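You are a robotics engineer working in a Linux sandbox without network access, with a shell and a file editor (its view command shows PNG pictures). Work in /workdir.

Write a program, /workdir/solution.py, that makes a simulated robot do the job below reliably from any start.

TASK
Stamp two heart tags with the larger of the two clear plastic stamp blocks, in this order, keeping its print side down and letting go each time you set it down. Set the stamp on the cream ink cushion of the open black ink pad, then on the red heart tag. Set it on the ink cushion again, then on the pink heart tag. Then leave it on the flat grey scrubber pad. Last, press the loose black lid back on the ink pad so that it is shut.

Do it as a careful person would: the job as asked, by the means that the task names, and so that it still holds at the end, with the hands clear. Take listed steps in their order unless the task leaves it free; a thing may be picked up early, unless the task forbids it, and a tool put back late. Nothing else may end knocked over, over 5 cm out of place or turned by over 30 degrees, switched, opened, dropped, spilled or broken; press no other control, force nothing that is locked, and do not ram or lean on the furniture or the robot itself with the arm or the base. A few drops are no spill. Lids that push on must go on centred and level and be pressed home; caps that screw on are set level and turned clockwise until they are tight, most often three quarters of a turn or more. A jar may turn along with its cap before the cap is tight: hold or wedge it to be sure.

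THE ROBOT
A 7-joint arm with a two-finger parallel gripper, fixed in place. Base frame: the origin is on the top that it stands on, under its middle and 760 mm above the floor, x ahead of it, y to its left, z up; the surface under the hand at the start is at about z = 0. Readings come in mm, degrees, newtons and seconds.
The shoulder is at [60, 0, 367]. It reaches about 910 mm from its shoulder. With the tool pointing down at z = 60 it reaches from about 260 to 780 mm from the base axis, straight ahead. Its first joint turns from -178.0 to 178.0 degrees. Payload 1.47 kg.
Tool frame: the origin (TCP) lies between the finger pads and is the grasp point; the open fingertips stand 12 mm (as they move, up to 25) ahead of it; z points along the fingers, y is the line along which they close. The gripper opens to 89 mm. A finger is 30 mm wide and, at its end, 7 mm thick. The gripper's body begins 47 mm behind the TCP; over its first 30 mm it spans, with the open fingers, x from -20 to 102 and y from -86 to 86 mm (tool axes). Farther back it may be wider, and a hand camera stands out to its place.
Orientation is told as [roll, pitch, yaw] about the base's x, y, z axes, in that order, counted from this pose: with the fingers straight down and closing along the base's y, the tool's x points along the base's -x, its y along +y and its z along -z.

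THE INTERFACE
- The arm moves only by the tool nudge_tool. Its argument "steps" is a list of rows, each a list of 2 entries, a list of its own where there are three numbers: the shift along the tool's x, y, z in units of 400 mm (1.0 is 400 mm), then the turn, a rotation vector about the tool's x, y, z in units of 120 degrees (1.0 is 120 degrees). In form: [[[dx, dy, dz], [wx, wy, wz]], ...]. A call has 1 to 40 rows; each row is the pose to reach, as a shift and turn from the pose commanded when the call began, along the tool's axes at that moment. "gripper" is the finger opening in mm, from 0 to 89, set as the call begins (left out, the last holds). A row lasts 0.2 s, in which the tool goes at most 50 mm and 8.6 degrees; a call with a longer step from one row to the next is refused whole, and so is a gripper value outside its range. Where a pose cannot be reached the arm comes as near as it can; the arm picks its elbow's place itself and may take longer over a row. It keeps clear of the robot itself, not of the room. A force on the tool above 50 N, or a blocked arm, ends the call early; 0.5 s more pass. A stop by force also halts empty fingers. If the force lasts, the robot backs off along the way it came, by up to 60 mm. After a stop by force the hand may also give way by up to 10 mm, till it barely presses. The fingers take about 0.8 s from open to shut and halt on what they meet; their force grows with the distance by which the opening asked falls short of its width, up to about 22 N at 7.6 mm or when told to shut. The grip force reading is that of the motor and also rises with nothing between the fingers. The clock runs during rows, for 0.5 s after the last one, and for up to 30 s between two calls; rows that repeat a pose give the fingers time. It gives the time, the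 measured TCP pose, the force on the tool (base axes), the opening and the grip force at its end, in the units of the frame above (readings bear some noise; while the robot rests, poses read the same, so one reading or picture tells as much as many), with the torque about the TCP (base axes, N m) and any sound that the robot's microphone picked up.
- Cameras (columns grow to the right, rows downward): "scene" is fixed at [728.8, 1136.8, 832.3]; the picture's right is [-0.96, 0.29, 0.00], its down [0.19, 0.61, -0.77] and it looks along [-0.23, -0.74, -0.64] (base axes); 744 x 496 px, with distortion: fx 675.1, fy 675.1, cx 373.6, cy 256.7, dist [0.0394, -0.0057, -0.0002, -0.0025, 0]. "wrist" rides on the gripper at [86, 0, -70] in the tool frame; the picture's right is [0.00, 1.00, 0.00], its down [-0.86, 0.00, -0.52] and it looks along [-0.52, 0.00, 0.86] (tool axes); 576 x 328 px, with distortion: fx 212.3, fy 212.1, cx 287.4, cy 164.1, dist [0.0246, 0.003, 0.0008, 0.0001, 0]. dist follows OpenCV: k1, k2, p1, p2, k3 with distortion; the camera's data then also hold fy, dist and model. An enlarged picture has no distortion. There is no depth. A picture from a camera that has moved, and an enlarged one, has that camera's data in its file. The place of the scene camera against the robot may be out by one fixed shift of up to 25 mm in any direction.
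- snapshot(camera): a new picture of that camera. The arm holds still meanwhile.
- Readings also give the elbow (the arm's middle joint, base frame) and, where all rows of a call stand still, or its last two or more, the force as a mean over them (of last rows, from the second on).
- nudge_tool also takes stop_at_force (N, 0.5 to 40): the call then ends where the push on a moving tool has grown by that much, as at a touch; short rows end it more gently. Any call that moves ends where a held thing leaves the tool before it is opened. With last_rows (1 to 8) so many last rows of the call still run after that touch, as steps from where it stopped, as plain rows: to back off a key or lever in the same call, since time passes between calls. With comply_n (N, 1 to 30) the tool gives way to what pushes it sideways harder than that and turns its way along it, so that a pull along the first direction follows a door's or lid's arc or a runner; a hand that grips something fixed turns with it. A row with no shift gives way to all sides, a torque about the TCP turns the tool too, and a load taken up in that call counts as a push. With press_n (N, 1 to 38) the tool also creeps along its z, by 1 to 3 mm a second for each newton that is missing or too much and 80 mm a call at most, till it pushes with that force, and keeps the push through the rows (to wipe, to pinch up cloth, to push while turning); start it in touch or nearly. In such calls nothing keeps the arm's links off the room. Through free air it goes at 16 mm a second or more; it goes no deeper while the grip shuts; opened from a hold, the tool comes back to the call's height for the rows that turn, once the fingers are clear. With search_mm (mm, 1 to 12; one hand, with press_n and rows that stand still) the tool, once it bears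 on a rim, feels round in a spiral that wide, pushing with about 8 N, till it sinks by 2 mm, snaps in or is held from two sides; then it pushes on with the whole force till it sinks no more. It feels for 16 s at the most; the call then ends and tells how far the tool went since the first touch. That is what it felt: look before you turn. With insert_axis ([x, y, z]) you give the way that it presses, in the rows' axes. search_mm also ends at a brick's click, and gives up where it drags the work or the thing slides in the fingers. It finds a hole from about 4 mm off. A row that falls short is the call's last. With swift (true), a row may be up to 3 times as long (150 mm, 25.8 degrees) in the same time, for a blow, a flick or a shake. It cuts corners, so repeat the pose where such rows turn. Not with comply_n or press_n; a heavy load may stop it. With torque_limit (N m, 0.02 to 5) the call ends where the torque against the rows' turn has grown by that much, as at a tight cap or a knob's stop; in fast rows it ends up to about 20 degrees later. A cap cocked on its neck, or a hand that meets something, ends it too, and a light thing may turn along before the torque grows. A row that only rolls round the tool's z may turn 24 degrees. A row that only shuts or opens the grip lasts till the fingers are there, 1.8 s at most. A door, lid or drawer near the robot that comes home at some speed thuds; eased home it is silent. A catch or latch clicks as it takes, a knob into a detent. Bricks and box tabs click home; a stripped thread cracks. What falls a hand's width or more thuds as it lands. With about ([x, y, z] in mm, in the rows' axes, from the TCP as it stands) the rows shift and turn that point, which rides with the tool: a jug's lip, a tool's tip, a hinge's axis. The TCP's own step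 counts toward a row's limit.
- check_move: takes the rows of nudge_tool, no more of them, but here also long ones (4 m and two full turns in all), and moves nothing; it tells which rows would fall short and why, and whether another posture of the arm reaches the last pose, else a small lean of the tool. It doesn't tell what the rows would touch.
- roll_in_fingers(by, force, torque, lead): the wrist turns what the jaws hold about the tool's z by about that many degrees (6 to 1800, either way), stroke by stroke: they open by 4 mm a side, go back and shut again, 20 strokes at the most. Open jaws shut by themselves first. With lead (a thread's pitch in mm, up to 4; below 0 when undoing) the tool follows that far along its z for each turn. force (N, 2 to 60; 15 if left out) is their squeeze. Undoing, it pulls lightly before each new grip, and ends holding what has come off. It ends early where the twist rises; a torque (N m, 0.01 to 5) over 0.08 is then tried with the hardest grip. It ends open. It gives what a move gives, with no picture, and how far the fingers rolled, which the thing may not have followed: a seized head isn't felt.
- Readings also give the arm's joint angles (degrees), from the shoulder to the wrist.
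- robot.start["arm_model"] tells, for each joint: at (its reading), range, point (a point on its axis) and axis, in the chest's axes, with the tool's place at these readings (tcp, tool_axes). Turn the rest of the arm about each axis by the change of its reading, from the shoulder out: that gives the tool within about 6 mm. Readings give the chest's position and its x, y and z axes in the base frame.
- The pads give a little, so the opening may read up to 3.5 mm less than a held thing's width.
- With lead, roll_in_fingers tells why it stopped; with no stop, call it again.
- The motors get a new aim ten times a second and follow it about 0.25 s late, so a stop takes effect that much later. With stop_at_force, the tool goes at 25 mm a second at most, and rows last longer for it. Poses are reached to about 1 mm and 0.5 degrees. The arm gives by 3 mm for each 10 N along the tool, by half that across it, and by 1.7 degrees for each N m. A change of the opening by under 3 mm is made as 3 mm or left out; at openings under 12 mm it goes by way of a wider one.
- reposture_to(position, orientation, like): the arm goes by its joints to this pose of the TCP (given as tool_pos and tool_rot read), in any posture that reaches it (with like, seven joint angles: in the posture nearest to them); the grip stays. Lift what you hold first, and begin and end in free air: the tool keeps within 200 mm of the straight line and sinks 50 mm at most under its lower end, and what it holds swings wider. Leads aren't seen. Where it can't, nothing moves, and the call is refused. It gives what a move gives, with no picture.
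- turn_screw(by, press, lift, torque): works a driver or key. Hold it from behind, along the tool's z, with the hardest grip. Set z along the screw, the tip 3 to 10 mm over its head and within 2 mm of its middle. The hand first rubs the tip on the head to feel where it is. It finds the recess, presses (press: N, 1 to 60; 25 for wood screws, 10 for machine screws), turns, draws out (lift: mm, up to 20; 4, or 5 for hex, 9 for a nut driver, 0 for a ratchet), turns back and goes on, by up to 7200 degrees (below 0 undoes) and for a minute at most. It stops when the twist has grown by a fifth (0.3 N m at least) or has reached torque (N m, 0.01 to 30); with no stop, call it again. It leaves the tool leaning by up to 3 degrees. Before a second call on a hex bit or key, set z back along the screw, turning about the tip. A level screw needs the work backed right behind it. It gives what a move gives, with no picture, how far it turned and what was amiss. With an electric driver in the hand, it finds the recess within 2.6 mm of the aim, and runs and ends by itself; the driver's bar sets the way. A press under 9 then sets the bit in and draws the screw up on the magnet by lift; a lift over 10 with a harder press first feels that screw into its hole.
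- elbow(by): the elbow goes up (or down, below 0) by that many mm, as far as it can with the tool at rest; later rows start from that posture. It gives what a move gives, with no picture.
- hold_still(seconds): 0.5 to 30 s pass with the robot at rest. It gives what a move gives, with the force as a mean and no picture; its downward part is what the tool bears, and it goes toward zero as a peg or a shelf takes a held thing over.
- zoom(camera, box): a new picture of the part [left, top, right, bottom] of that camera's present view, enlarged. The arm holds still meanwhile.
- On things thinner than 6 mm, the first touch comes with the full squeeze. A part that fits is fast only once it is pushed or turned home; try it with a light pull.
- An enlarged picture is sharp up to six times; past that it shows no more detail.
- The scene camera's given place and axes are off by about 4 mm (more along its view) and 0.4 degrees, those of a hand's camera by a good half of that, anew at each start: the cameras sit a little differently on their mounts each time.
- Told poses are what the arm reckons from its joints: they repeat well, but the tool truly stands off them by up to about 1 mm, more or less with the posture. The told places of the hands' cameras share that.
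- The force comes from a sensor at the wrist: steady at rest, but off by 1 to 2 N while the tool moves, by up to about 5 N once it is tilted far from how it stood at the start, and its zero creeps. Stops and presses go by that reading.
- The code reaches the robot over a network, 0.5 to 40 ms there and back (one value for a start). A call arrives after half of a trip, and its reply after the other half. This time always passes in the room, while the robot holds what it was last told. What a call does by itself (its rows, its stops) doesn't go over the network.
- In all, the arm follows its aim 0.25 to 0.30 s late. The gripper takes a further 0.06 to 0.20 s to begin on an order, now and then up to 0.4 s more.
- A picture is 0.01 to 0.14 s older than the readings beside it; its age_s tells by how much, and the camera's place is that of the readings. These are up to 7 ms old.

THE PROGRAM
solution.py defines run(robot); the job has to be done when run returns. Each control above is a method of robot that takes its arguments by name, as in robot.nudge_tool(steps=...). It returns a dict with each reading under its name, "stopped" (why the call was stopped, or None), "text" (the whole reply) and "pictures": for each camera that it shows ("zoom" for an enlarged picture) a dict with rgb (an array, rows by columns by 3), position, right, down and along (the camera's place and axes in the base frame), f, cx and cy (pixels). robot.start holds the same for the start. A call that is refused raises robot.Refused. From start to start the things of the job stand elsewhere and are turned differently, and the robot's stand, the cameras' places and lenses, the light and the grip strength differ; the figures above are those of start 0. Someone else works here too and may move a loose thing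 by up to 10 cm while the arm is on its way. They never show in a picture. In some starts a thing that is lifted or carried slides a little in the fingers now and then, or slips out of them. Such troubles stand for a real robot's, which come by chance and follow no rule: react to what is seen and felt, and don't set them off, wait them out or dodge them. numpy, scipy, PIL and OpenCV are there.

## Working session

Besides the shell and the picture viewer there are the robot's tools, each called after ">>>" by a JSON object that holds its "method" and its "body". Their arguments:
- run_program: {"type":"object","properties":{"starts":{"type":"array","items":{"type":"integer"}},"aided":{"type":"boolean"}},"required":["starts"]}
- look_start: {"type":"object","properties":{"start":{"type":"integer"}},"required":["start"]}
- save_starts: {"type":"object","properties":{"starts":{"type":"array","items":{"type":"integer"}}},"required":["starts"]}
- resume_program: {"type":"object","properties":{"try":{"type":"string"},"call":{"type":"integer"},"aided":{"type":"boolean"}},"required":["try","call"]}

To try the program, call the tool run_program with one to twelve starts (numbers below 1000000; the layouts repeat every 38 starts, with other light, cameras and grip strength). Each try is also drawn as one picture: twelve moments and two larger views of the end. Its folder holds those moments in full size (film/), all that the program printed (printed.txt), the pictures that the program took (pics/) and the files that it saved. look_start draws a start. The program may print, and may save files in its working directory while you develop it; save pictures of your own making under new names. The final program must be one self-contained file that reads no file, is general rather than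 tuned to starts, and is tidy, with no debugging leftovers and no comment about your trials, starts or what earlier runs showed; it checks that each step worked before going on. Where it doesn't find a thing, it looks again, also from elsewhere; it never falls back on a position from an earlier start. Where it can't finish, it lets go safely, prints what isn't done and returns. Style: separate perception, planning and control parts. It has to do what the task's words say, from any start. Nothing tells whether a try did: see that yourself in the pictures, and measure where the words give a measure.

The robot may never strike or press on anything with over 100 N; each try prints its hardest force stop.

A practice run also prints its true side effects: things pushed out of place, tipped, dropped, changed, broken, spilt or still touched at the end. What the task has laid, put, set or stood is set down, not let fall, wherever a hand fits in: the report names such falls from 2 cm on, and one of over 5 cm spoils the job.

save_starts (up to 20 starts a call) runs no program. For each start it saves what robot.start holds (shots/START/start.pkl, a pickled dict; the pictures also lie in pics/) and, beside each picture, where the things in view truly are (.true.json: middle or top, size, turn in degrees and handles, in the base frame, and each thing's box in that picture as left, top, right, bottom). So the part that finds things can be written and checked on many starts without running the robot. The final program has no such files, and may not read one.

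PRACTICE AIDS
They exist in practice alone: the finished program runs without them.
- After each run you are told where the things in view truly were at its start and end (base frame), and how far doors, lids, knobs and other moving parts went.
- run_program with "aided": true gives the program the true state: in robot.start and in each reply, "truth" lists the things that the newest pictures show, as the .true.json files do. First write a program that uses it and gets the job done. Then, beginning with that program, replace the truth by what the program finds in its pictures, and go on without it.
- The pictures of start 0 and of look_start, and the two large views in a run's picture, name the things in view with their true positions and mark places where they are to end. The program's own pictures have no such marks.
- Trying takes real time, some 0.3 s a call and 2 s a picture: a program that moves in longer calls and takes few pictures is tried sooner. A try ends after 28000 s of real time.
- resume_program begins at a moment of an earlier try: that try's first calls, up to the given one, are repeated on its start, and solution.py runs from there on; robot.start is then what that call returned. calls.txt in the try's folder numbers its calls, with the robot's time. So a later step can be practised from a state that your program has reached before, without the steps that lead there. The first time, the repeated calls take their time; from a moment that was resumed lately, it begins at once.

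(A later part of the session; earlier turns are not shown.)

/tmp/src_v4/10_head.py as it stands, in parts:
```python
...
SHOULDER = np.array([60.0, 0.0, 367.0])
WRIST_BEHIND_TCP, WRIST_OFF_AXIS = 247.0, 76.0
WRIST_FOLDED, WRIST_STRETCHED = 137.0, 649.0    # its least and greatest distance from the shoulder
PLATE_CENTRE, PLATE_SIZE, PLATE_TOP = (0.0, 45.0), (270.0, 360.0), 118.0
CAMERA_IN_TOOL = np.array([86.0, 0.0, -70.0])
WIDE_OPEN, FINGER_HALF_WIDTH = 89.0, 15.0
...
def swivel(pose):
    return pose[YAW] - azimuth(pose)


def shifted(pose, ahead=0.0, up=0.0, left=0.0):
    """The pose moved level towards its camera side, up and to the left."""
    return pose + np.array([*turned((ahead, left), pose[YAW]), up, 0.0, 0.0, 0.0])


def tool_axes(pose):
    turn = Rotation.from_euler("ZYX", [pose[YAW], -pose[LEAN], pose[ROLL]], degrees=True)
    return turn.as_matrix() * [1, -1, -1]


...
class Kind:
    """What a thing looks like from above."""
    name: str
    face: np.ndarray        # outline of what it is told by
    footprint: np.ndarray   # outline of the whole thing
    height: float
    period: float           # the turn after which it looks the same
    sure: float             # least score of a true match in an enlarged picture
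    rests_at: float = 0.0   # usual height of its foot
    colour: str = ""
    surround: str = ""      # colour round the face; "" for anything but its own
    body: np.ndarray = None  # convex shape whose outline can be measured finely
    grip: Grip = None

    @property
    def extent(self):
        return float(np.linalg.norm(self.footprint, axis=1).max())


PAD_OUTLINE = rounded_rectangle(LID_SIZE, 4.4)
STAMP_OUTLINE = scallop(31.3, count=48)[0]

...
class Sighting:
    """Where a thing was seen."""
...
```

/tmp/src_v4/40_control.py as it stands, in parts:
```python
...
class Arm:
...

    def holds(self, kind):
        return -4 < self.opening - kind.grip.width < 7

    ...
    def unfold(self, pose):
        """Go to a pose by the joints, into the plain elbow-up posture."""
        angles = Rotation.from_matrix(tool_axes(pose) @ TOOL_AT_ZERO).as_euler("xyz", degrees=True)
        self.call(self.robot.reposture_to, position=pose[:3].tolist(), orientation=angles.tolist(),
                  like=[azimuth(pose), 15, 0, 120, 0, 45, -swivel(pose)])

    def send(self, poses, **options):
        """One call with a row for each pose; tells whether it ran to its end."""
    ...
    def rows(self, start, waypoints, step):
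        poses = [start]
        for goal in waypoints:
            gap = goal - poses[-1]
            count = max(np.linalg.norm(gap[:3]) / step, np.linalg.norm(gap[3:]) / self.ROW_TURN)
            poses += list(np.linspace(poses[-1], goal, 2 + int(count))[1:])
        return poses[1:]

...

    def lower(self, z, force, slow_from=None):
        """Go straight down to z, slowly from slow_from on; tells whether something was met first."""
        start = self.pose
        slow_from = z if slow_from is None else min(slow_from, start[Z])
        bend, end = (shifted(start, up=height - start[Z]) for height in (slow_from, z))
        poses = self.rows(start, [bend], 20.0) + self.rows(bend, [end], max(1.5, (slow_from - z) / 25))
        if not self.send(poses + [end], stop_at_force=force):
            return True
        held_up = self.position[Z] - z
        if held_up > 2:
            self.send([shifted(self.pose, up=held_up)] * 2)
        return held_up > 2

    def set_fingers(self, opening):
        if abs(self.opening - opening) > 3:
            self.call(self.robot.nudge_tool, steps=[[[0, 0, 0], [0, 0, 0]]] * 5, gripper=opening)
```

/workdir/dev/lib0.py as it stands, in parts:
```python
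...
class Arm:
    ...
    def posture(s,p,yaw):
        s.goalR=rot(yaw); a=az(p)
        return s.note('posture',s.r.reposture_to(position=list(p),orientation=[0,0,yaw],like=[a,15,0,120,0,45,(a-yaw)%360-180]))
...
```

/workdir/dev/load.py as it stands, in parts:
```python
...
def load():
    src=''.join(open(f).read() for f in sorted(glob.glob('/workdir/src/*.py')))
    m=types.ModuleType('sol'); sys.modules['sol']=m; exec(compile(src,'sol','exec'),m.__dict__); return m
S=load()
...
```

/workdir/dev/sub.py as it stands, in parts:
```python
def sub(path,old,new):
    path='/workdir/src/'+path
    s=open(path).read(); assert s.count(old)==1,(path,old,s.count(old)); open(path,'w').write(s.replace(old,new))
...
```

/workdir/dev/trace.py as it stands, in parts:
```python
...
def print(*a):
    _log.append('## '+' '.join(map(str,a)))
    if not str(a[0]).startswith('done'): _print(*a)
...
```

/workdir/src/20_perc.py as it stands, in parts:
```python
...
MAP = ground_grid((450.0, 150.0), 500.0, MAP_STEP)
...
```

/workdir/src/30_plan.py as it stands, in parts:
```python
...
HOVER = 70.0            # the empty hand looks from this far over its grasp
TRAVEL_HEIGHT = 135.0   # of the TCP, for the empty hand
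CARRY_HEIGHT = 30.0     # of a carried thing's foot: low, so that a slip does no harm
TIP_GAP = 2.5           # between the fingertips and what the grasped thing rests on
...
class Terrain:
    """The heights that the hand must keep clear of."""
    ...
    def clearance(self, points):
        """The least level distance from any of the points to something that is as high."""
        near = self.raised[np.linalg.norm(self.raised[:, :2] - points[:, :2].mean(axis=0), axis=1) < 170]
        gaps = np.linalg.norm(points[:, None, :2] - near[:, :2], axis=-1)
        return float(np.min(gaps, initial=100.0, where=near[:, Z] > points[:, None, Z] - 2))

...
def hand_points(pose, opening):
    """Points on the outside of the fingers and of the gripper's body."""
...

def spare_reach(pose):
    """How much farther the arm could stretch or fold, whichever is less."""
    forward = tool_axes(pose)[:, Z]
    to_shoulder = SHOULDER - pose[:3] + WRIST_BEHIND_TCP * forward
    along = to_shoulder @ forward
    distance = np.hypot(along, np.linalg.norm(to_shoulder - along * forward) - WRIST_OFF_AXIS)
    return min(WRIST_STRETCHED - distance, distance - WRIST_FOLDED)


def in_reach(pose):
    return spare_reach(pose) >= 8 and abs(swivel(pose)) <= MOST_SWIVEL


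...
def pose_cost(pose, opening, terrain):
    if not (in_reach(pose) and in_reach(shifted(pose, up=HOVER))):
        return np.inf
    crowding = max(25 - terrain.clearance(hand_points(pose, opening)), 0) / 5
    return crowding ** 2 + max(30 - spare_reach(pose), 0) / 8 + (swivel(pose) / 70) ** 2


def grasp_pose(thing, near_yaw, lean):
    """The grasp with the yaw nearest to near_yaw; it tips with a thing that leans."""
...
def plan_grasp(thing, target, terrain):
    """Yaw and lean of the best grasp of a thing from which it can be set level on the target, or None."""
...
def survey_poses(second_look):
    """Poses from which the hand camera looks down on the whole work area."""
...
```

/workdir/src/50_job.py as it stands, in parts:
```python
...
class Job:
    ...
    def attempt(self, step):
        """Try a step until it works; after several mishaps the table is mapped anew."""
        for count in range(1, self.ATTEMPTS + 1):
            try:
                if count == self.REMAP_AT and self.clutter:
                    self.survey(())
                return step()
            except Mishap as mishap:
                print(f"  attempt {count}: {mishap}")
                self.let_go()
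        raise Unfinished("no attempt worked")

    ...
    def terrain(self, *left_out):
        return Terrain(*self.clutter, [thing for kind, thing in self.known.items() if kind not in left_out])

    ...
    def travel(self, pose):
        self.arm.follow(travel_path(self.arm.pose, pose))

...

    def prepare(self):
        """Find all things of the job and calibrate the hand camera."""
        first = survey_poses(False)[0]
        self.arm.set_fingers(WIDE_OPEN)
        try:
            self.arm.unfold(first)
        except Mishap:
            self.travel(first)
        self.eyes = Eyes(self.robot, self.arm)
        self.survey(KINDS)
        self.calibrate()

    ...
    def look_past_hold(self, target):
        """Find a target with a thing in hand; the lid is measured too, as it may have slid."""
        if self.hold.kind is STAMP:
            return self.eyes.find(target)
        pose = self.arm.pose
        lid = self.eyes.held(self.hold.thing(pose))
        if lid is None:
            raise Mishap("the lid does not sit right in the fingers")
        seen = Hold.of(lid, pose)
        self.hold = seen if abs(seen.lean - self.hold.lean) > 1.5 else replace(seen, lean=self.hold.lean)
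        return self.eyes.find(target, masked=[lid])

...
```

```bash
cd /workdir; grep -h "plan_grasp ink pad lid" runs/0{09,10,15,19,22}_*/trace.txt | sed 's/.*lid\[\([0-9]\{2\}\).*,\(.*\))/\1 \2/' | sort | uniq -c | tr '\n' ';'; echo
python3 - <<'EOF'
import sys; sys.path.insert(0,'dev')
from sub import *
f='10_head.py'
sub(f,'''PLATE_CENTRE,''','''WRIST_CRAMPED = 165.0                           # nearer than this the elbow swings far out
PLATE_CENTRE,''')
f='30_plan.py'
sub(f,'''def spare_reach(pose):
    """How much farther the arm could stretch or fold, whichever is less."""
    forward = tool_axes(pose)[:, Z]
    to_shoulder = SHOULDER - pose[:3] + WRIST_BEHIND_TCP * forward
    along = to_shoulder @ forward
    distance = np.hypot(along, np.linalg.norm(to_shoulder - along * forward) - WRIST_OFF_AXIS)
    return min(WRIST_STRETCHED - distance, distance - WRIST_FOLDED)
''','''def wrist_distance(pose):
    """How far the wrist is from the shoulder."""
    forward = tool_axes(pose)[:, Z]
    to_shoulder = SHOULDER - pose[:3] + WRIST_BEHIND_TCP * forward
    along = to_shoulder @ forward
    return np.hypot(along, np.linalg.norm(to_shoulder - along * forward) - WRIST_OFF_AXIS)


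def spare_reach(pose):
    """How much farther the arm could stretch or fold, whichever is less."""
    distance = wrist_distance(pose)
    return min(WRIST_STRETCHED - distance, distance - WRIST_FOLDED)
''')
sub(f,'''    if not (in_reach(pose) and in_reach(shifted(pose, up=HOVER))):
        return np.inf
    crowding = max(25 - terrain.clearance(hand_points(pose, opening)), 0) / 5
    return crowding ** 2 + max(30 - spare_reach(pose), 0) / 8 + (swivel(pose) / 70) ** 2
''','''    hover = shifted(pose, up=HOVER)
    if not (in_reach(pose) and in_reach(hover)):
        return np.inf
    crowding = max(25 - terrain.clearance(hand_points(pose, opening)), 0) / 5
    cramping = max(WRIST_CRAMPED - wrist_distance(hover), 0) / 2
    return crowding ** 2 + cramping ** 2 + max(30 - spare_reach(pose), 0) / 8 + (swivel(pose) / 70) ** 2
''')
f='40_control.py'
sub(f,'''    def holds(self, kind):''','''    @property
    def twisted(self):
        """Whether upper arm or forearm is rolled so far that the arm loses reach."""
        angles = self.reading["joint angles"]
        return max(abs(angles[2]), abs(angles[4])) > 85

    def holds(self, kind):''')
sub(f,'''    def lower(self, z''','''    def rise_to(self, z):
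        """Go straight up to a height, or as near to it as the arm can."""
        pose = self.pose
        self.send(self.rows(pose, [shifted(pose, up=max(z - pose[Z], 0))], 25.0))

    def lower(self, z''')
f='50_job.py'
sub(f,'''        pose = self.arm.pose
        self.arm.send(self.arm.rows(pose, [shifted(pose, up=max(TRAVEL_HEIGHT - pose[Z], 0))], 25.0))
''','''        self.arm.rise_to(TRAVEL_HEIGHT)
''')
sub(f,'''    def prepare(self):
        """Find all things of the job and calibrate the hand camera."""
        first = survey_poses(False)[0]
        self.arm.set_fingers(WIDE_OPEN)
        try:
            self.arm.unfold(first)
        except Mishap:
            self.travel(first)
''','''    def untwist(self):
        """Take the empty hand high over the work area, with the arm in its plain posture."""
        high = survey_poses(False)[0]
        self.arm.rise_to(SWING_HEIGHT)
        try:
            self.arm.unfold(high)
        except Mishap:
            self.travel(high)

    def prepare(self):
        """Find all things of the job and calibrate the hand camera."""
        self.arm.set_fingers(WIDE_OPEN)
        self.untwist()
''')
sub(f,'''            try:
                if count == self.REMAP_AT''','''            try:
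                if self.arm.twisted:
                    self.untwist()
                if count == self.REMAP_AT''')
sub('30_plan.py','''CARRY_HEIGHT = 30.0 ''','''SWING_HEIGHT = 200.0    # of the TCP, before the arm moves by its joints
CARRY_HEIGHT = 30.0 ''')
EOF
cat > dev/leans.py <<'EOF'
import sys; sys.path.insert(0,'/workdir/dev')
from load import *
out=[]
for s in range(38):
    T={}
    for f in glob.glob(f'/workdir/shots/{s}/pics/*.true.json'):
        j=json.load(open(f)); j=j if isinstance(j,list) else next(v for v in j.values() if isinstance(v,list))
        for t in j: T[t['name']]=t
    g=lambda n,k: S.Sighting(k,np.array(T[n].get('centre',T[n].get('middle'))[:2],float),0,T[n].get('yaw',0))
    pad,scr=g('watermark ink pad',S.CUSHION),g('stamp scrubber',S.SCRUBBER)
    far=T['craft mat'].get('centre',T['craft mat'].get('middle'))[0]>620
    lid=S.Sighting(S.LID,np.array([290,177.]) if far else np.array([255,141.]),0,45)
    st=S.Sighting(S.STAMP,scr.xy,14,0)
    ter=S.Terrain(np.full(S.MAP.shape[:2],3,np.float32),np.ones(S.MAP.shape[:2],bool),[scr,st])
    p=S.plan_grasp(lid,pad,ter); gp=S.grasp_pose(lid,*p)
    out.append('%d%s:%d/%.0f'%(s,'F' if far else 'n',p[1],S.wrist_distance(S.shifted(gp,up=70))))
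print(' '.join(out))
EOF
python3 dev/leans.py; python3 - <<'EOF'
import pickle,glob,numpy as np
R=[pickle.load(open(f,'rb')) for f in glob.glob('/workdir/shots/*/start.pkl')]
P=np.array([r['tool_pos'] for r in R]); J=np.array([r['joint angles'] for r in R]); print(P.min(0),P.max(0),J.min(0),J.max(0))
EOF
```

```text
      1     plan_grasp ink pad lid[217.5 105.5 f0.0 y45.0 s0.79] ink cushion[443.2 441.3 f0.2 y56.4 s0.76]  -> [217.5, 105.5, 25.5, 45.0, -15.0];      1     plan_grasp ink pad lid[219.3 106.6 f0.0 y45.1 s0.81] ink cushion[445.0 442.6 f0.5 y56.5 s0.81]  -> [219.3, 106.6, 25.5, 45.1, -15.0];      1     plan_grasp ink pad lid[253.8 140.7 f0.0 y45.2 s0.82] ink cushion[502.6 328.1 f0.8 y27.2 s0.69]  -> [253.8, 140.7, 22.3, 45.2, 0.0];      1     plan_grasp ink pad lid[254.4 141.7 f0.0 y44.9 s0.82] ink cushion[475.3 448.5 f0.4 y28.6 s0.67]  -> [254.4, 141.7, 22.3, 44.9, 0.0];      1     plan_grasp ink pad lid[254.6 141.3 f0.0 y44.8 s0.81] ink cushion[514.8 459.7 f1.0 y42.3 s0.86]  -> [254.6, 141.3, 22.3, 44.8, 0.0];      1     plan_grasp ink pad lid[254.6 141.8 f0.0 y44.9 s0.82] ink cushion[481.6 494.6 f0.5 y37.5 s0.82]  -> [254.6, 141.8, 22.3, 44.9, 0.0];      1     plan_grasp ink pad lid[254.6 142.3 f0.0 y45.2 s0.85] ink cushion[488.1 493.2 f-0.0 y152.7 s0.70]  -> [254.6, 142.3, 22.3, 45.2, 0.0];      1     plan_grasp ink pad lid[255.0 141.2 f0.0 y44.9 s0.84] ink cushion[406.8 349.8 f0.1 y69.9 s0.77]  -> [255.0, 141.2, 23.5, 44.9, -5.0];      1     plan_grasp ink pad lid[255.4 141.0 f0.0 y44.7 s0.83] ink cushion[434.5 427.9 f1.0 y155.2 s0.75]  -> [255.4, 141.0, 22.3, 44.7, 0.0];      1     plan_grasp ink pad lid[255.7 141.6 f0.0 y45.0 s0.82] ink cushion[548.3 490.9 f0.9 y84.1 s0.78]  -> [255.7, 141.6, 23.3, 45.0, 4.0];      1     plan_grasp ink pad lid[288.7 176.7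 f0.0 y45.1 s0.83] ink cushion[518.6 388.1 f-0.7 y80.9 s0.71]  -> [288.7, 176.7, 22.3, 45.1, 0.0];      1     plan_grasp ink pad lid[289.1 176.5 f0.0 y45.1 s0.84] ink cushion[558.5 444.7 f-0.1 y94.5 s0.78]  -> [289.1, 176.5, 26.2, 45.1, 20.0];      1     plan_grasp ink pad lid[289.6 176.5 f0.0 y45.1 s0.82] ink cushion[466.8 507.2 f0.6 y63.1 s0.83]  -> [289.6, 176.5, 22.3, 45.1, 0.0];      1     plan_grasp ink pad lid[289.6 176.5 f0.0 y45.5 s0.80] ink cushion[562.8 494.9 f0.9 y25.2 s0.88]  -> [289.6, 176.5, 23.3, 45.5, 4.0];      1     plan_grasp ink pad lid[289.8 176.7 f0.0 y45.0 s0.79] ink cushion[502.7 483.3 f1.5 y172.4 s0.75]  -> [289.8, 176.7, 22.3, 45.0, 0.0];      1     plan_grasp ink pad lid[289.8 177.3 f0.0 y44.9 s0.82] ink cushion[431.9 506.7 f0.5 y5.4 s0.76]  -> [289.8, 177.3, 22.3, 44.9, 0.0];      1     plan_grasp ink pad lid[289.9 177.0 f0.0 y45.2 s0.83] ink cushion[525.6 479.1 f0.5 y110.2 s0.64]  -> [289.9, 177.0, 22.3, 45.2, 0.0];      1     plan_grasp ink pad lid[290.7 176.4 f0.0 y45.0 s0.81] ink cushion[647.7 471.1 f1.1 y54.6 s0.89]  -> [290.7, 176.4, 25.0, 45.0, 12.0];      1     plan_grasp ink pad lid[291.0 177.0 f0.0 y45.0 s0.81] ink cushion[572.8 442.3 f0.1 y33.0 s0.60]  -> [291.0, 177.0, 22.3, 45.0, 0.0];      1 25 -15;      1 25 -5;      7 25 0;      2 25 4;      2 28 -5;      9 28 0;      1 28 16;      1 28 20;      1 28 4;      1 28 8;      6 29 0;      1 29 12;      2 29 16;      1 29 20;      1 29 4;      1 43 0;      1 43 16;      1 44 0;      2 45 0;      1 45 4;      1 46 4;      1 49 4;
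[ 136.8 -196.7  192.8] [568.  505.1 301.8] [-121.9  -60.3  -88.3   95.6  -49.2   39.  -153.1] [100.5  43.2 105.3 153.3  61.2  80.8 159.4]Traceback (most recent call last):
  File "/workdir/dev/leans.py", line 11, in <module>
    far=T['craft mat'].get('centre',T['craft mat'].get('middle'))[0]>620
        ~^^^^^^^^^^^^^
KeyError: 'craft mat'
```

```bash
cd /workdir && cat build.sh && wc -l src/*.py && cat src/30_plan.py
```

```text
#!/bin/bash
cd /workdir; cat src/*.py > solution.py; [ "$1" = dev ] && cat dev/trace.py >> solution.py; python3 -m py_compile solution.py && wc -l solution.py; rm -rf __pycache__
  225 src/10_head.py
  425 src/20_perc.py
  243 src/30_plan.py
  126 src/40_control.py
  323 src/50_job.py
 1342 total
# ======================================================================================
# Planning
# ======================================================================================

HOVER = 70.0            # the empty hand looks from this far over its grasp
TRAVEL_HEIGHT = 135.0   # of the TCP, for the empty hand
SWING_HEIGHT = 200.0    # of the TCP, before the arm moves by its joints
CARRY_HEIGHT = 30.0     # of a carried thing's foot: low, so that a slip does no harm
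TIP_GAP = 2.5           # between the fingertips and what the grasped thing rests on
FINGER_ROOM = 18.0      # the fingers open this much wider than the thing, where there is room
MOST_SWIVEL = 150.0


@dataclass(frozen=True, eq=False)
class Hold:
    """How a thing sits in the fingers."""
    kind: Kind
    offset: np.ndarray      # of the middle of its foot from the TCP, in tool axes
    twist: float            # its yaw less the tool's
    lean: float             # the tool's lean at which it hangs level

    @classmethod
    def of(cls, thing, pose):
        axes = tool_axes(pose)
        up = tipping(thing.tilt)[:, Z] @ axes
        return cls(thing.kind, (thing.base - pose[:3]) @ axes, wrap(thing.yaw - pose[YAW], thing.kind.period),
                   np.degrees(np.arctan2(up[X], -up[Z])))

    def squared(self):
        """The hold once the closing jaws have centred and turned the thing."""
        return replace(self, offset=self.offset * [1, 0, 1], twist=-self.kind.grip.turn)

    def thing(self, pose):
        foot = pose[:3] + tool_axes(pose) @ self.offset
        return Sighting(self.kind, foot[:2], foot[Z], pose[YAW] + self.twist)

    def pose_for(self, xy, foot, yaw):
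        """The tool pose with this yaw that brings the thing level to a place."""
        pose = make_pose(xy, foot, yaw, self.lean)
        pose[:3] -= tool_axes(pose) @ self.offset
        return pose


class Terrain:
    """The heights that the hand must keep clear of."""

    def __init__(self, clutter, on_table, things):
        self.on_table, self.things = on_table, things
        self.heights = clutter.copy()
        for thing in sorted(things, key=lambda thing: thing.top):
            if thing.kind.height > 1:
                fill_hull(self.heights, map_cells(thing.outline()), float(thing.top))
        plate = rounded_rectangle(PLATE_SIZE, 5.0) + PLATE_CENTRE
        fill_hull(self.heights, map_cells(plate), PLATE_TOP)
        raised = self.heights > MAT_TOP
        self.raised = np.column_stack([MAP[raised], self.heights[raised]])

    def clearance(self, points):
        """The least level distance from any of the points to something that is as high."""
        near = self.raised[np.linalg.norm(self.raised[:, :2] - points[:, :2].mean(axis=0), axis=1) < 170]
        gaps = np.linalg.norm(points[:, None, :2] - near[:, :2], axis=-1)
        return float(np.min(gaps, initial=100.0, where=near[:, Z] > points[:, None, Z] - 2))

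    def support(self, thing):
        """The height of the flat surface under a thing, or None if it lies over an edge."""
        covered = fill_hull(np.zeros(self.heights.shape, np.uint8), map_cells(thing.outline(-4.0)), 1)
        under = self.heights[covered > 0]
        return float(under.max()) if np.ptp(under) < 4 else None

    def route(self, start, goal):
        """A flat path that keeps away from tall things, the job's other things and the table's edge."""
        grid, step = MAP[::2, ::2], 2 * MAP_STEP
        to_tall = ndimage.distance_transform_edt(self.heights[::2, ::2] < CARRY_HEIGHT - 6) * step
        to_edge = ndimage.distance_transform_edt(self.on_table[::2, ::2]) * step
        cost = 1 + (np.maximum(95 - to_tall, 0) / 15) ** 2 + 5 * ramp(to_edge, 70, 10)
        cost += 50 * (radius(np.moveaxis(grid, -1, 0)) > max(radius(start), radius(goal), 630) + 20)
        for thing in self.things:
            cost += 3 * ramp(np.linalg.norm(grid - thing.xy, axis=-1) - thing.kind.extent, 45, 25)
        cells = np.arange(cost.size).reshape(cost.shape)
        links = [(cells[:, :-1], cells[:, 1:]), (cells[:-1], cells[1:]),
                 (cells[:-1, :-1], cells[1:, 1:]), (cells[:-1, 1:], cells[1:, :-1])]
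        first, second = (np.concatenate([link[side].ravel() for link in links]) for side in (0, 1))
        places, cost = grid.reshape(-1, 2), cost.ravel()
        weights = (cost[first] + cost[second]) * np.linalg.norm(places[first] - places[second], axis=1)
        source, cell = (int(np.linalg.norm(places - end[:2], axis=1).argmin()) for end in (goal, start))
        graph = sparse.coo_matrix((weights, (first, second)), shape=(cost.size, cost.size))
        onward = dijkstra(graph, directed=False, indices=source, return_predecessors=True)[1]
        path = [start[:2]]
        while cell != source:
            cell = onward[cell]
            path.append(places[cell])
        smooth = ndimage.gaussian_filter1d(np.array(path), 2.0, axis=0, mode="nearest")
        return np.vstack([start[:2], smooth[3:-2:3], goal[:2]])


def hand_points(pose, opening):
    """Points on the outside of the fingers and of the gripper's body."""
    inner, tip = opening / 2, tip_reach(opening)
    across = (-FINGER_HALF_WIDTH, 0, FINGER_HALF_WIDTH)
    half = np.vstack([box_corners(across, (inner, inner + 7), (tip,)),
                      box_corners(across, (inner + 14,), (tip - 20,)),
                      box_corners(across, (inner + 26,), (tip - 45,)),
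                      box_corners((-20, 20, 60, 102), (0, 43, 86), (-47,))])
    return np.vstack([half, half * [1, -1, 1]]) @ tool_axes(pose).T + pose[:3]


def finger_opening(thing, pose, terrain):
    """How wide to open round a thing: less than usual where something lies close beside it."""
    openings = thing.kind.grip.width + np.array([FINGER_ROOM, 12.0, 7.0])
    roomy = (opening for opening in openings
             if thing.leaning or terrain.clearance(hand_points(pose, opening)) > 8)
    return float(next(roomy, openings[-1]))


def wrist_distance(pose):
    """How far the wrist is from the shoulder."""
    forward = tool_axes(pose)[:, Z]
    to_shoulder = SHOULDER - pose[:3] + WRIST_BEHIND_TCP * forward
    along = to_shoulder @ forward
    return np.hypot(along, np.linalg.norm(to_shoulder - along * forward) - WRIST_OFF_AXIS)


def spare_reach(pose):
    """How much farther the arm could stretch or fold, whichever is less."""
    distance = wrist_distance(pose)
    return min(WRIST_STRETCHED - distance, distance - WRIST_FOLDED)


def in_reach(pose):
    return spare_reach(pose) >= 8 and abs(swivel(pose)) <= MOST_SWIVEL


def within_reach(pose):
    """The pose, moved towards the middle of the arm's range as far as it has to be."""
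    pose = pose.copy()
    while spare_reach(pose) < 8 and abs(radius(pose) - 400) > 5:
        pose[:2] += 5 * np.sign(400 - radius(pose)) * heading(azimuth(pose))
    return pose


def pose_cost(pose, opening, terrain):
    hover = shifted(pose, up=HOVER)
    if not (in_reach(pose) and in_reach(hover)):
        return np.inf
    crowding = max(25 - terrain.clearance(hand_points(pose, opening)), 0) / 5
    cramping = max(WRIST_CRAMPED - wrist_distance(hover), 0) / 2
    return crowding ** 2 + cramping ** 2 + max(30 - spare_reach(pose), 0) / 8 + (swivel(pose) / 70) ** 2


def grasp_pose(thing, near_yaw, lean):
    """The grasp with the yaw nearest to near_yaw; it tips with a thing that leans."""
    grip = thing.kind.grip
    yaw = near_yaw + wrap(thing.yaw + grip.turn - near_yaw, thing.kind.period)
    height = TIP_GAP + tip_drop(grip.width, lean) + (grip.belly if thing.leaning else 0.0)
    turn = tipping(thing.tilt)
    return pose_from(thing.base + height * turn[:, Z], turn @ tool_axes(make_pose(thing.xy, 0.0, yaw, lean)))


def viewing_pose(hold, target, yaw):
    """A low pose from which the camera sees the target: round the clear stamp, or else ahead of what is held."""
    over = hold.pose_for(target.xy, max(CARRY_HEIGHT, target.top + 16), yaw)
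    shows_round = hold.kind is STAMP and target.kind.extent > STAMP.extent
    return over if shows_round else shifted(over, ahead=-50 - hold.lean)


def plan_placing(hold, target, terrain, present_swivel):
    """The cost and tool yaw of the best way to set a held thing on a target."""
    if hold.kind is LID:
        foot, yaws = target.foot + PAD_SHUT, target.yaw - hold.twist + np.array([0, 180])
    else:
        foot, yaws = target.top, azimuth(target.xy) + np.array([present_swivel, *range(-120, 121, 15)])
    options = []
    for yaw in yaws:
        pose = hold.pose_for(target.xy, foot, yaw)
        cost = (pose_cost(pose, hold.kind.grip.width + FINGER_ROOM, terrain)
                + 0.3 * pose_cost(viewing_pose(hold, target, yaw), hold.kind.grip.width, terrain)
                + abs(swivel(pose) - present_swivel) / 200)
        options.append((cost, pose[YAW]))
    return min(options)


def plan_grasp(thing, target, terrain):
    """Yaw and lean of the best grasp of a thing from which it can be set level on the target, or None."""
    grip, best, least = thing.kind.grip, None, np.inf
    yaws = thing.yaw + grip.turn + np.arange(0, 360, thing.kind.period)
    for lean in grip.leans:
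        grasps = [grasp_pose(thing, yaw, lean) for yaw in yaws]
        costs = [pose_cost(pose, grip.width + FINGER_ROOM, terrain) + (pose[ROLL] / 4) ** 2 for pose in grasps]
        grasp, cost = grasps[int(np.argmin(costs))], min(costs) + (lean / 8) ** 2
        if cost < least:
            cost += plan_placing(Hold.of(thing, grasp).squared(), target, terrain, swivel(grasp))[0]
        if cost < least:
            best, least = (grasp[YAW], lean), cost
    return best


def carry_path(hold, start, goal, terrain):
    """Poses that lift a held thing and take it to goal, as low as what lies under it allows."""
    path = terrain.route(start, goal)
    low = hold.pose_for(goal, CARRY_HEIGHT, goal[YAW])[Z]
    poses = []
    for xy, turn in zip(path, np.linspace(swivel(start), swivel(goal), len(path))):
        pose = within_reach(make_pose(xy, low, azimuth(xy) + turn, hold.lean))
        while terrain.clearance(np.vstack([hand_points(pose, hold.kind.grip.width),
                                           hold.thing(pose).solid(margin=2.0)])) < 4:
            pose[Z] += 8
        poses.append(pose)
    poses = np.array(poses)
    poses[:, Z] = ndimage.maximum_filter1d(poses[:, Z], 3)
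    poses[-1, Z] = max(poses[-1, Z], goal[Z])
    return poses


def travel_path(start, goal):
    """Poses that take the empty hand to goal, in an arc round the robot and over everything."""
    distance = np.linalg.norm(goal[:2] - start[:2])
    if distance < 15 and abs(goal[YAW] - start[YAW]) < 15:
        return [goal]
    ends = np.array([[radius(p), azimuth(p), max(p[Z], TRAVEL_HEIGHT), swivel(p), p[LEAN]] for p in (start, goal)])
    arc = [within_reach(make_pose(SHOULDER[:2] + r * heading(angle), z, angle + turn, lean))
           for r, angle, z, turn, lean in np.linspace(*ends, 2 + int(distance / 40))]
    return arc + [goal]


def overhead_pose(xy, z, turn):
    """A pose over a place, with the given swivel and as little lean as the reach allows."""
    poses = [make_pose(xy, z, azimuth(xy) + turn, lean) for lean in (0, 8, -8, 16, -16, 24)]
    return next(filter(in_reach, poses), within_reach(poses[0]))


def survey_poses(second_look):
    """Poses from which the hand camera looks down on the whole work area."""
    places = [(520, 5), (640, 25), (560, 50), (380, 45)]
    if second_look:
        places += [(400, 80), (600, 70), (620, -20), (380, -20), (400, 20), (620, 38)]
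    poses = []
    for distance, angle in places:
        pose = make_pose(SHOULDER[:2] + distance * heading(angle), 420.0, angle, 25.0)
        pose[:3] -= tool_axes(pose) @ CAMERA_IN_TOOL
        poses.append(pose)
    return poses
```

```bash
cd /workdir && cat src/40_control.py src/50_job.py
```

```text
# ======================================================================================
# Control
# ======================================================================================

class Mishap(Exception):
    """A step went wrong in a way that allows another attempt."""


class Arm:
    """Moves the tool through poses and keeps the latest readings."""

    SHIFT_UNIT, TURN_UNIT = 400.0, 120.0
    ROW_TURN, ROWS_PER_CALL = 6.5, 36
    SHUT_ON_THING = 50.0

    def __init__(self, robot):
        self.robot, self.reading = robot, robot.start
        self.snaps = 0
        self.trail = [self.pose]

    @property
    def position(self):
        return np.array(self.reading["tool_pos"], float)

    @property
    def axes(self):
        return Rotation.from_euler("xyz", self.reading["tool_rot"], degrees=True).as_matrix() @ TOOL_AT_ZERO

    @property
    def pose(self):
        return pose_from(self.position, self.axes)

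    @property
    def opening(self):
        return float(self.reading["grip_width"])

    @property
    def twisted(self):
        """Whether upper arm or forearm is rolled so far that the arm loses reach."""
        angles = self.reading["joint angles"]
        return max(abs(angles[2]), abs(angles[4])) > 85

    def holds(self, kind):
        return -4 < self.opening - kind.grip.width < 7

    def call(self, control, **arguments):
        """Use one of the robot's controls; keep its readings and count the snaps that were heard."""
        try:
            self.reading = control(**arguments)
        except self.robot.Refused as refusal:
            raise Mishap(f"a move was refused: {refusal}") from refusal
        self.snaps += "snap" in str(self.reading.get("heard", ""))

    def unfold(self, pose):
        """Go to a pose by the joints, into the plain elbow-up posture."""
        angles = Rotation.from_matrix(tool_axes(pose) @ TOOL_AT_ZERO).as_euler("xyz", degrees=True)
        self.call(self.robot.reposture_to, position=pose[:3].tolist(), orientation=angles.tolist(),
                  like=[azimuth(pose), 15, 0, 120, 0, 45, -swivel(pose)])

    def send(self, poses, **options):
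        """One call with a row for each pose; tells whether it ran to its end."""
        position, axes, self.trail = self.position, self.axes, [self.pose, *poses]
        rows = [[((pose[:3] - position) @ axes / self.SHIFT_UNIT).tolist(),
                 (Rotation.from_matrix(axes.T @ tool_axes(pose)).as_rotvec(degrees=True) / self.TURN_UNIT).tolist()]
                for pose in poses]
        self.call(self.robot.nudge_tool, steps=rows, **options)
        return not self.reading["stopped"]

    def earlier(self, rows):
        """The pose that the last call passed so many rows before the present one."""
        here = int(np.linalg.norm(np.array(self.trail)[:, :3] - self.position, axis=1).argmin())
        return self.trail[max(here - rows, 0)]

    def rows(self, start, waypoints, step):
        poses = [start]
        for goal in waypoints:
            gap = goal - poses[-1]
            count = max(np.linalg.norm(gap[:3]) / step, np.linalg.norm(gap[3:]) / self.ROW_TURN)
            poses += list(np.linspace(poses[-1], goal, 2 + int(count))[1:])
        return poses[1:]

    def follow(self, waypoints, step=45.0):
        """Move through free air."""
        poses = self.rows(self.pose, waypoints, step)
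        for first in range(0, len(poses), self.ROWS_PER_CALL):
            part = poses[first:first + self.ROWS_PER_CALL]
            if not self.send(part + part[-1:] * 2):
                raise Mishap(f"the move was stopped: {self.reading['stopped']}")
            miss = self.pose - part[-1]
            if np.linalg.norm(miss[:3]) > 12 or np.linalg.norm(wrap(miss[3:])) > 4:
                raise Mishap("the arm fell short of a pose")

    def settle(self, pose, tolerance=0.4):
        """Come to a pose as closely as the arm can."""
        for _ in range(3):
            self.follow([pose], step=25.0)
            miss = self.pose - pose
            if np.linalg.norm(miss[:2]) < tolerance and np.linalg.norm(miss[3:]) < 0.4:
                break

    def rise(self, by):
        self.follow([shifted(self.pose, up=by)], step=25.0)

    def rise_to(self, z):
        """Go straight up to a height, or as near to it as the arm can."""
        pose = self.pose
        self.send(self.rows(pose, [shifted(pose, up=max(z - pose[Z], 0))], 25.0))

    def lower(self, z, force, slow_from=None):
        """Go straight down to z, slowly from slow_from on; tells whether something was met first."""
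        start = self.pose
        slow_from = z if slow_from is None else min(slow_from, start[Z])
        bend, end = (shifted(start, up=height - start[Z]) for height in (slow_from, z))
        poses = self.rows(start, [bend], 20.0) + self.rows(bend, [end], max(1.5, (slow_from - z) / 25))
        if not self.send(poses + [end], stop_at_force=force):
            return True
        held_up = self.position[Z] - z
        if held_up > 2:
            self.send([shifted(self.pose, up=held_up)] * 2)
        return held_up > 2

    def set_fingers(self, opening):
        if abs(self.opening - opening) > 3:
            self.call(self.robot.nudge_tool, steps=[[[0, 0, 0], [0, 0, 0]]] * 5, gripper=opening)


# ======================================================================================
# The job
# ======================================================================================

class Unfinished(Exception):
    """The job cannot go on."""


class Job:
    """The steps of the job, each checked and tried again if need be."""

    ATTEMPTS, REMAP_AT = 8, 6
    ON_TARGET = {CUSHION: 8.0, RED_TAG: 6.0, PINK_TAG: 6.0, SCRUBBER: 14.0}
    SEATING_OFFSETS = ((0, 0), (0, 0), (1.5, 0), (-1.5, 0), (0, 1.5), (0, -1.5), (3, 0), (-3, 0))

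    def __init__(self, robot):
        self.robot, self.arm, self.eyes = robot, Arm(robot), None
        self.known = {}
        self.clutter = None
        self.hold, self.taken_from = None, {}

    def steps(self):
        """The steps in their order, each with its description."""
        yield "find the things", self.prepare
        for target in (CUSHION, RED_TAG, CUSHION, PINK_TAG, SCRUBBER):
            yield f"set the stamp on the {target.name}", lambda target=target: self.set_stamp_on(target)
        yield "shut the ink pad", self.shut_pad

    def attempt(self, step):
        """Try a step until it works; after several mishaps the table is mapped anew."""
        for count in range(1, self.ATTEMPTS + 1):
            try:
                if self.arm.twisted:
                    self.untwist()
                if count == self.REMAP_AT and self.clutter:
                    self.survey(())
                return step()
            except Mishap as mishap:
                print(f"  attempt {count}: {mishap}")
                self.let_go()
        raise Unfinished("no attempt worked")

    # Finding things

    def terrain(self, *left_out):
        return Terrain(*self.clutter, [thing for kind, thing in self.known.items() if kind not in left_out])

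    def terrain_round(self, kind):
        """What the fingers must keep clear of as they go round a thing; the lid is as wide as its pad."""
        return self.terrain(LID, CUSHION) if kind is LID else self.terrain(kind)

    def travel(self, pose):
        self.arm.follow(travel_path(self.arm.pose, pose))

    def look_at(self, xy, turn, ahead, z):
        self.travel(within_reach(shifted(overhead_pose(xy, z, turn), ahead=ahead)))

    def untwist(self):
        """Take the empty hand high over the work area, with the arm in its plain posture."""
        high = survey_poses(False)[0]
        self.arm.rise_to(SWING_HEIGHT)
        try:
            self.arm.unfold(high)
        except Mishap:
            self.travel(high)

    def prepare(self):
        """Find all things of the job and calibrate the hand camera."""
        self.arm.set_fingers(WIDE_OPEN)
        self.untwist()
        self.eyes = Eyes(self.robot, self.arm)
        self.survey(KINDS)
        self.calibrate()

    def survey(self, kinds):
        """Look over the whole work area for the given things, and map what lies about."""
        self.arm.set_fingers(WIDE_OPEN)
        missing, views = list(kinds), []
        for number, pose in enumerate(survey_poses(True)):
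            if not missing and number >= len(survey_poses(False)):
                break
            self.travel(pose)
            views.append(self.eyes.plain())
            for kind in list(missing):
                found = self.eyes.scan(views[-1], kind, views[-1].origin[:2], 330.0 if kind.colour else 200.0)
                if found and radius(found.xy) < 850:
                    self.known[kind] = views[-1].grounded(found)
                    missing.remove(kind)
        if missing:
            raise Unfinished("not found: " + ", ".join(kind.name for kind in missing))
        self.clutter = map_clutter(views, self.known.values())

    def calibrate(self):
        """Learn how the hand camera sits on its mount by viewing the lid from three sides."""
        for _ in range(3):
            axes, sightings = [], []
            for turn in (-60, 0, 60):
                self.look_at(self.known[LID].xy, turn, -33, TRAVEL_HEIGHT)
                self.known[LID] = self.eyes.find(self.known[LID]) or self.locate(LID)
                sightings.append(self.known[LID])
                axes.append(self.arm.axes)
            shift, disagreement = camera_shift(axes, sightings, LID.rests_at)
            if disagreement < 1.5 and np.linalg.norm(shift) < 14:
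                self.eyes.shift += shift
                self.known[LID] = replace(sightings[-1], xy=sightings[-1].xy + (axes[-1] @ shift)[:2], foot=0.0)
                return

    def spot(self, last):
        """A thing near where it was last seen, from where the empty hand is now, or None."""
        if not last.kind.grip:
            return self.eyes.find(last)
        terrain = self.terrain(last.kind)
        leaning = self.eyes.find_leaning(last) if terrain.support(last) is None else None
        found = leaning or self.eyes.find(last)
        if found and not leaning and terrain.support(found) is None:
            leaning = self.eyes.find_leaning(found)
        if leaning or not found:
            return leaning or self.eyes.find_leaning(last)
        foot = terrain.support(found) or found.foot
        if last.kind is STAMP and abs(foot - found.foot) > 2:
            return self.eyes.inspect(STAMP, found.xy, 20.0, (foot,)) or found
        return found

    def locate(self, kind):
        """Find a thing afresh with the empty hand: from here, from round about, then anywhere."""
        last = self.known[kind]
        found = self.spot(last)
        for turn, ahead, z in ((50, 20, 140), (-50, -70, 140), (0, 40, 240)):
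            if not found:
                self.look_at(last.xy, turn, ahead, z)
                found = self.spot(last)
        if found:
            self.known[kind] = found
        else:
            self.survey([kind])
        return self.known[kind]

    # Taking and carrying

    def hover_over(self, kind, target):
        """Bring the open hand over a thing, so that it can be taken to the target; gives the grasp."""
        self.arm.set_fingers(kind.grip.width + FINGER_ROOM)
        for _ in range(4):
            planned = self.known[kind]
            plan = plan_grasp(planned, self.known[target], self.terrain_round(kind))
            if plan is None:
                raise Unfinished(f"the {kind.name} or the {target.name} is out of reach")
            self.travel(shifted(grasp_pose(planned, *plan), up=HOVER))
            thing = self.locate(kind)
            if (thing.distance(planned) < 10 and abs(wrap(thing.yaw - planned.yaw, kind.period)) < 12
                    and np.linalg.norm(np.subtract(thing.tilt, planned.tilt)) < 6):
                return grasp_pose(thing, *plan)
        raise Mishap(f"the {kind.name} is never where it was just seen")

    def pick_up(self, kind, target):
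        """Grasp a thing, with a last look just before the fingers go round it."""
        grasp, thing = self.hover_over(kind, target), self.known[kind]
        self.arm.set_fingers(kind.grip.width + FINGER_ROOM)
        self.arm.follow([*travel_path(self.arm.pose, shifted(grasp, up=HOVER)), shifted(grasp, up=35)])
        self.arm.settle(shifted(grasp, up=20), tolerance=1.0)
        seen = None if thing.leaning else self.eyes.find(thing)
        if seen and seen.distance(thing) > 6:
            self.known[kind] = seen
            raise Mishap(f"the {kind.name} has been moved")
        self.arm.set_fingers(finger_opening(thing, grasp, self.terrain_round(kind)))
        if self.arm.lower(grasp[Z], force=6.0):
            raise Mishap(f"the fingers met something on their way round the {kind.name}")
        self.arm.set_fingers(Arm.SHUT_ON_THING)
        if not self.arm.holds(kind):
            raise Mishap(f"the fingers missed the {kind.name}")
        self.hold = Hold.of(thing, self.arm.pose).squared()
        if self.terrain(kind).support(thing) or kind not in self.taken_from:
            self.taken_from[kind] = thing, grasp[YAW]

    def check_grip(self):
        if not self.arm.holds(self.hold.kind):
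            raise Mishap(f"the {self.hold.kind.name} slipped out")

    def carry(self, goal):
        self.arm.follow(carry_path(self.hold, self.arm.pose, goal, self.terrain(self.hold.kind)), step=28.0)
        self.check_grip()

    def look_past_hold(self, target):
        """Find a target with a thing in hand; the lid is measured too, as it may have slid."""
        if self.hold.kind is STAMP:
            return self.eyes.find(target)
        pose = self.arm.pose
        lid = self.eyes.held(self.hold.thing(pose))
        if lid is None:
            raise Mishap("the lid does not sit right in the fingers")
        seen = Hold.of(lid, pose)
        self.hold = seen if abs(seen.lean - self.hold.lean) > 1.5 else replace(seen, lean=self.hold.lean)
        return self.eyes.find(target, masked=[lid])

    def aim(self, kind):
        """Carry the held thing up to a target and see exactly where that is; gives the tool's yaw there."""
        for _ in range(4):
            planned = self.known[kind]
            cost, yaw = plan_placing(self.hold, planned, self.terrain(self.hold.kind, kind), swivel(self.arm.pose))
            if not np.isfinite(cost):
                raise Mishap(f"the {kind.name} needs another grasp")
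            view = viewing_pose(self.hold, planned, yaw)
            for ahead in (0, -85, 70):
                self.carry(within_reach(shifted(view, ahead=ahead)))
                found = self.look_past_hold(planned)
                if found:
                    break
            else:
                self.let_go()
                self.look_at(planned.xy, 0, 0, 200.0)
                self.locate(kind)
                raise Mishap(f"the {kind.name} was not where it had been")
            self.known[kind] = found
            turn = wrap(found.yaw - planned.yaw, kind.period) if self.hold.kind is LID else 0.0
            if ahead == 0 and found.distance(planned) < 12 and abs(turn) < 8:
                return yaw + turn
        raise Mishap(f"the {kind.name} is never where it was just seen")

    def set_down(self, foot):
        """Lower the held thing until it stands at about that height, and let go."""
        z = self.arm.position[Z] + foot - self.hold.thing(self.arm.pose).foot
        for _ in range(2):
            touched = self.arm.lower(z - 12, force=3.0, slow_from=z + 12)
            self.check_grip()
            if touched and self.arm.position[Z] < z + 14:
                return self.release(foot)
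        raise Mishap(f"the {self.hold.kind.name} did not come to rest where it should")

    def release(self, foot):
        thing = replace(self.hold.thing(self.arm.pose), foot=foot)
        self.known[thing.kind], self.hold = thing, None
        self.arm.set_fingers(finger_opening(thing, self.arm.pose, self.terrain_round(thing.kind)))
        self.arm.rise(HOVER)

    def let_go(self):
        """Put back whatever is held, or else set it down on the spot, and raise the open hand."""
        if self.hold and self.arm.holds(self.hold.kind):
            thing, yaw = self.taken_from[self.hold.kind]
            try:
                self.carry(self.hold.pose_for(thing.xy, CARRY_HEIGHT, yaw))
                return self.set_down(thing.foot)
            except Mishap:
                if self.hold and self.arm.holds(self.hold.kind):
                    self.arm.lower(15.0, force=4.0, slow_from=50.0)
        if self.hold:
            thing = self.hold.thing(self.arm.earlier(3))
            self.known[thing.kind], self.hold = replace(thing, foot=thing.kind.rests_at), None
        self.arm.set_fingers(WIDE_OPEN)
        self.arm.rise_to(TRAVEL_HEIGHT)

    # The steps

    def set_stamp_on(self, kind):
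        """Take the stamp, stand it on a target, let go, and see that it stands in the middle."""
        self.pick_up(STAMP, kind)
        yaw = self.aim(kind)
        target = self.known[kind]
        self.arm.settle(self.hold.pose_for(target.xy, self.hold.thing(self.arm.pose).foot, yaw), tolerance=1.5)
        self.set_down(target.top)
        stamp = self.locate(STAMP)
        target = self.known[kind] = self.eyes.find(target) or target
        if stamp.distance(target) > self.ON_TARGET[kind]:
            raise Mishap(f"the stamp stands {stamp.distance(target):.0f} mm off the middle of the {kind.name}")

    def seat_lid(self):
        """Bring the held lid down over the pad's rim."""
        for ahead, left in self.SEATING_OFFSETS:
            yaw = self.aim(CUSHION)
            pad = self.known[CUSHION]
            yaw += wrap(pad.yaw - self.hold.twist - yaw, LID.period)
            over = shifted(self.hold.pose_for(pad.xy, pad.top + 5, yaw), ahead=ahead, left=left)
            self.arm.follow([shifted(over, up=max(self.arm.position[Z] - over[Z], 0))], step=25.0)
            self.arm.settle(over)
            snaps, home = self.arm.snaps, over[Z] - 5 - CUSHION_TOP + PAD_SHUT
            self.arm.lower(home - 14, force=11.0, slow_from=over[Z])
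            self.check_grip()
            if self.arm.snaps > snaps or abs(self.arm.position[Z] - home) < 0.6 * (PAD_RIM - PAD_SHUT):
                return
        raise Mishap("the lid does not go over the rim")

    def press_lid(self, pad):
        """Push on the middle of the lid with the fingertips; tells whether it went home."""
        over, snaps = self.arm.pose, self.arm.snaps
        self.arm.set_fingers(20.0)
        home = pad.foot + PAD_SHUT + LID_HEIGHT + tip_drop(20.0, over[LEAN])
        for force in (14.0, 28.0):
            self.arm.follow([make_pose(pad.xy, home + 15, over[YAW], over[LEAN])], step=25.0)
            self.arm.lower(home - 25, force, slow_from=home + 6)
            proud = self.arm.position[Z] - home
            if self.arm.snaps > snaps:
                break
        self.arm.follow([over], step=25.0)
        self.arm.set_fingers(WIDE_OPEN)
        return self.arm.snaps > snaps or proud < 1.0

    def shut_pad(self):
        """Take the lid, press it onto the pad until it snaps, and see that it covers the cushion."""
        self.pick_up(LID, CUSHION)
        snaps = self.arm.snaps
        self.seat_lid()
        pad = self.known[CUSHION]
        self.release(pad.foot + PAD_SHUT)
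        home = self.arm.snaps > snaps or self.press_lid(pad)
        lid, still_open = self.locate(LID), self.eyes.find(pad)
        self.known[CUSHION] = still_open or pad
        if still_open or not home or lid.leaning or lid.distance(pad) > 10:
            raise Mishap("the lid is not home")


def run(robot):
    """Do the steps in their order, tell which were not done, and end with the hand open and raised."""
    job = Job(robot)
    to_do = list(job.steps())
    try:
        while to_do:
            description, step = to_do[0]
            job.attempt(step)
            print("done:", description)
            del to_do[0]
    except Exception as trouble:
        print(f"stopped ({trouble}); not done:", "; ".join(description for description, _ in to_do))
    with suppress(Mishap):
        job.let_go()
```

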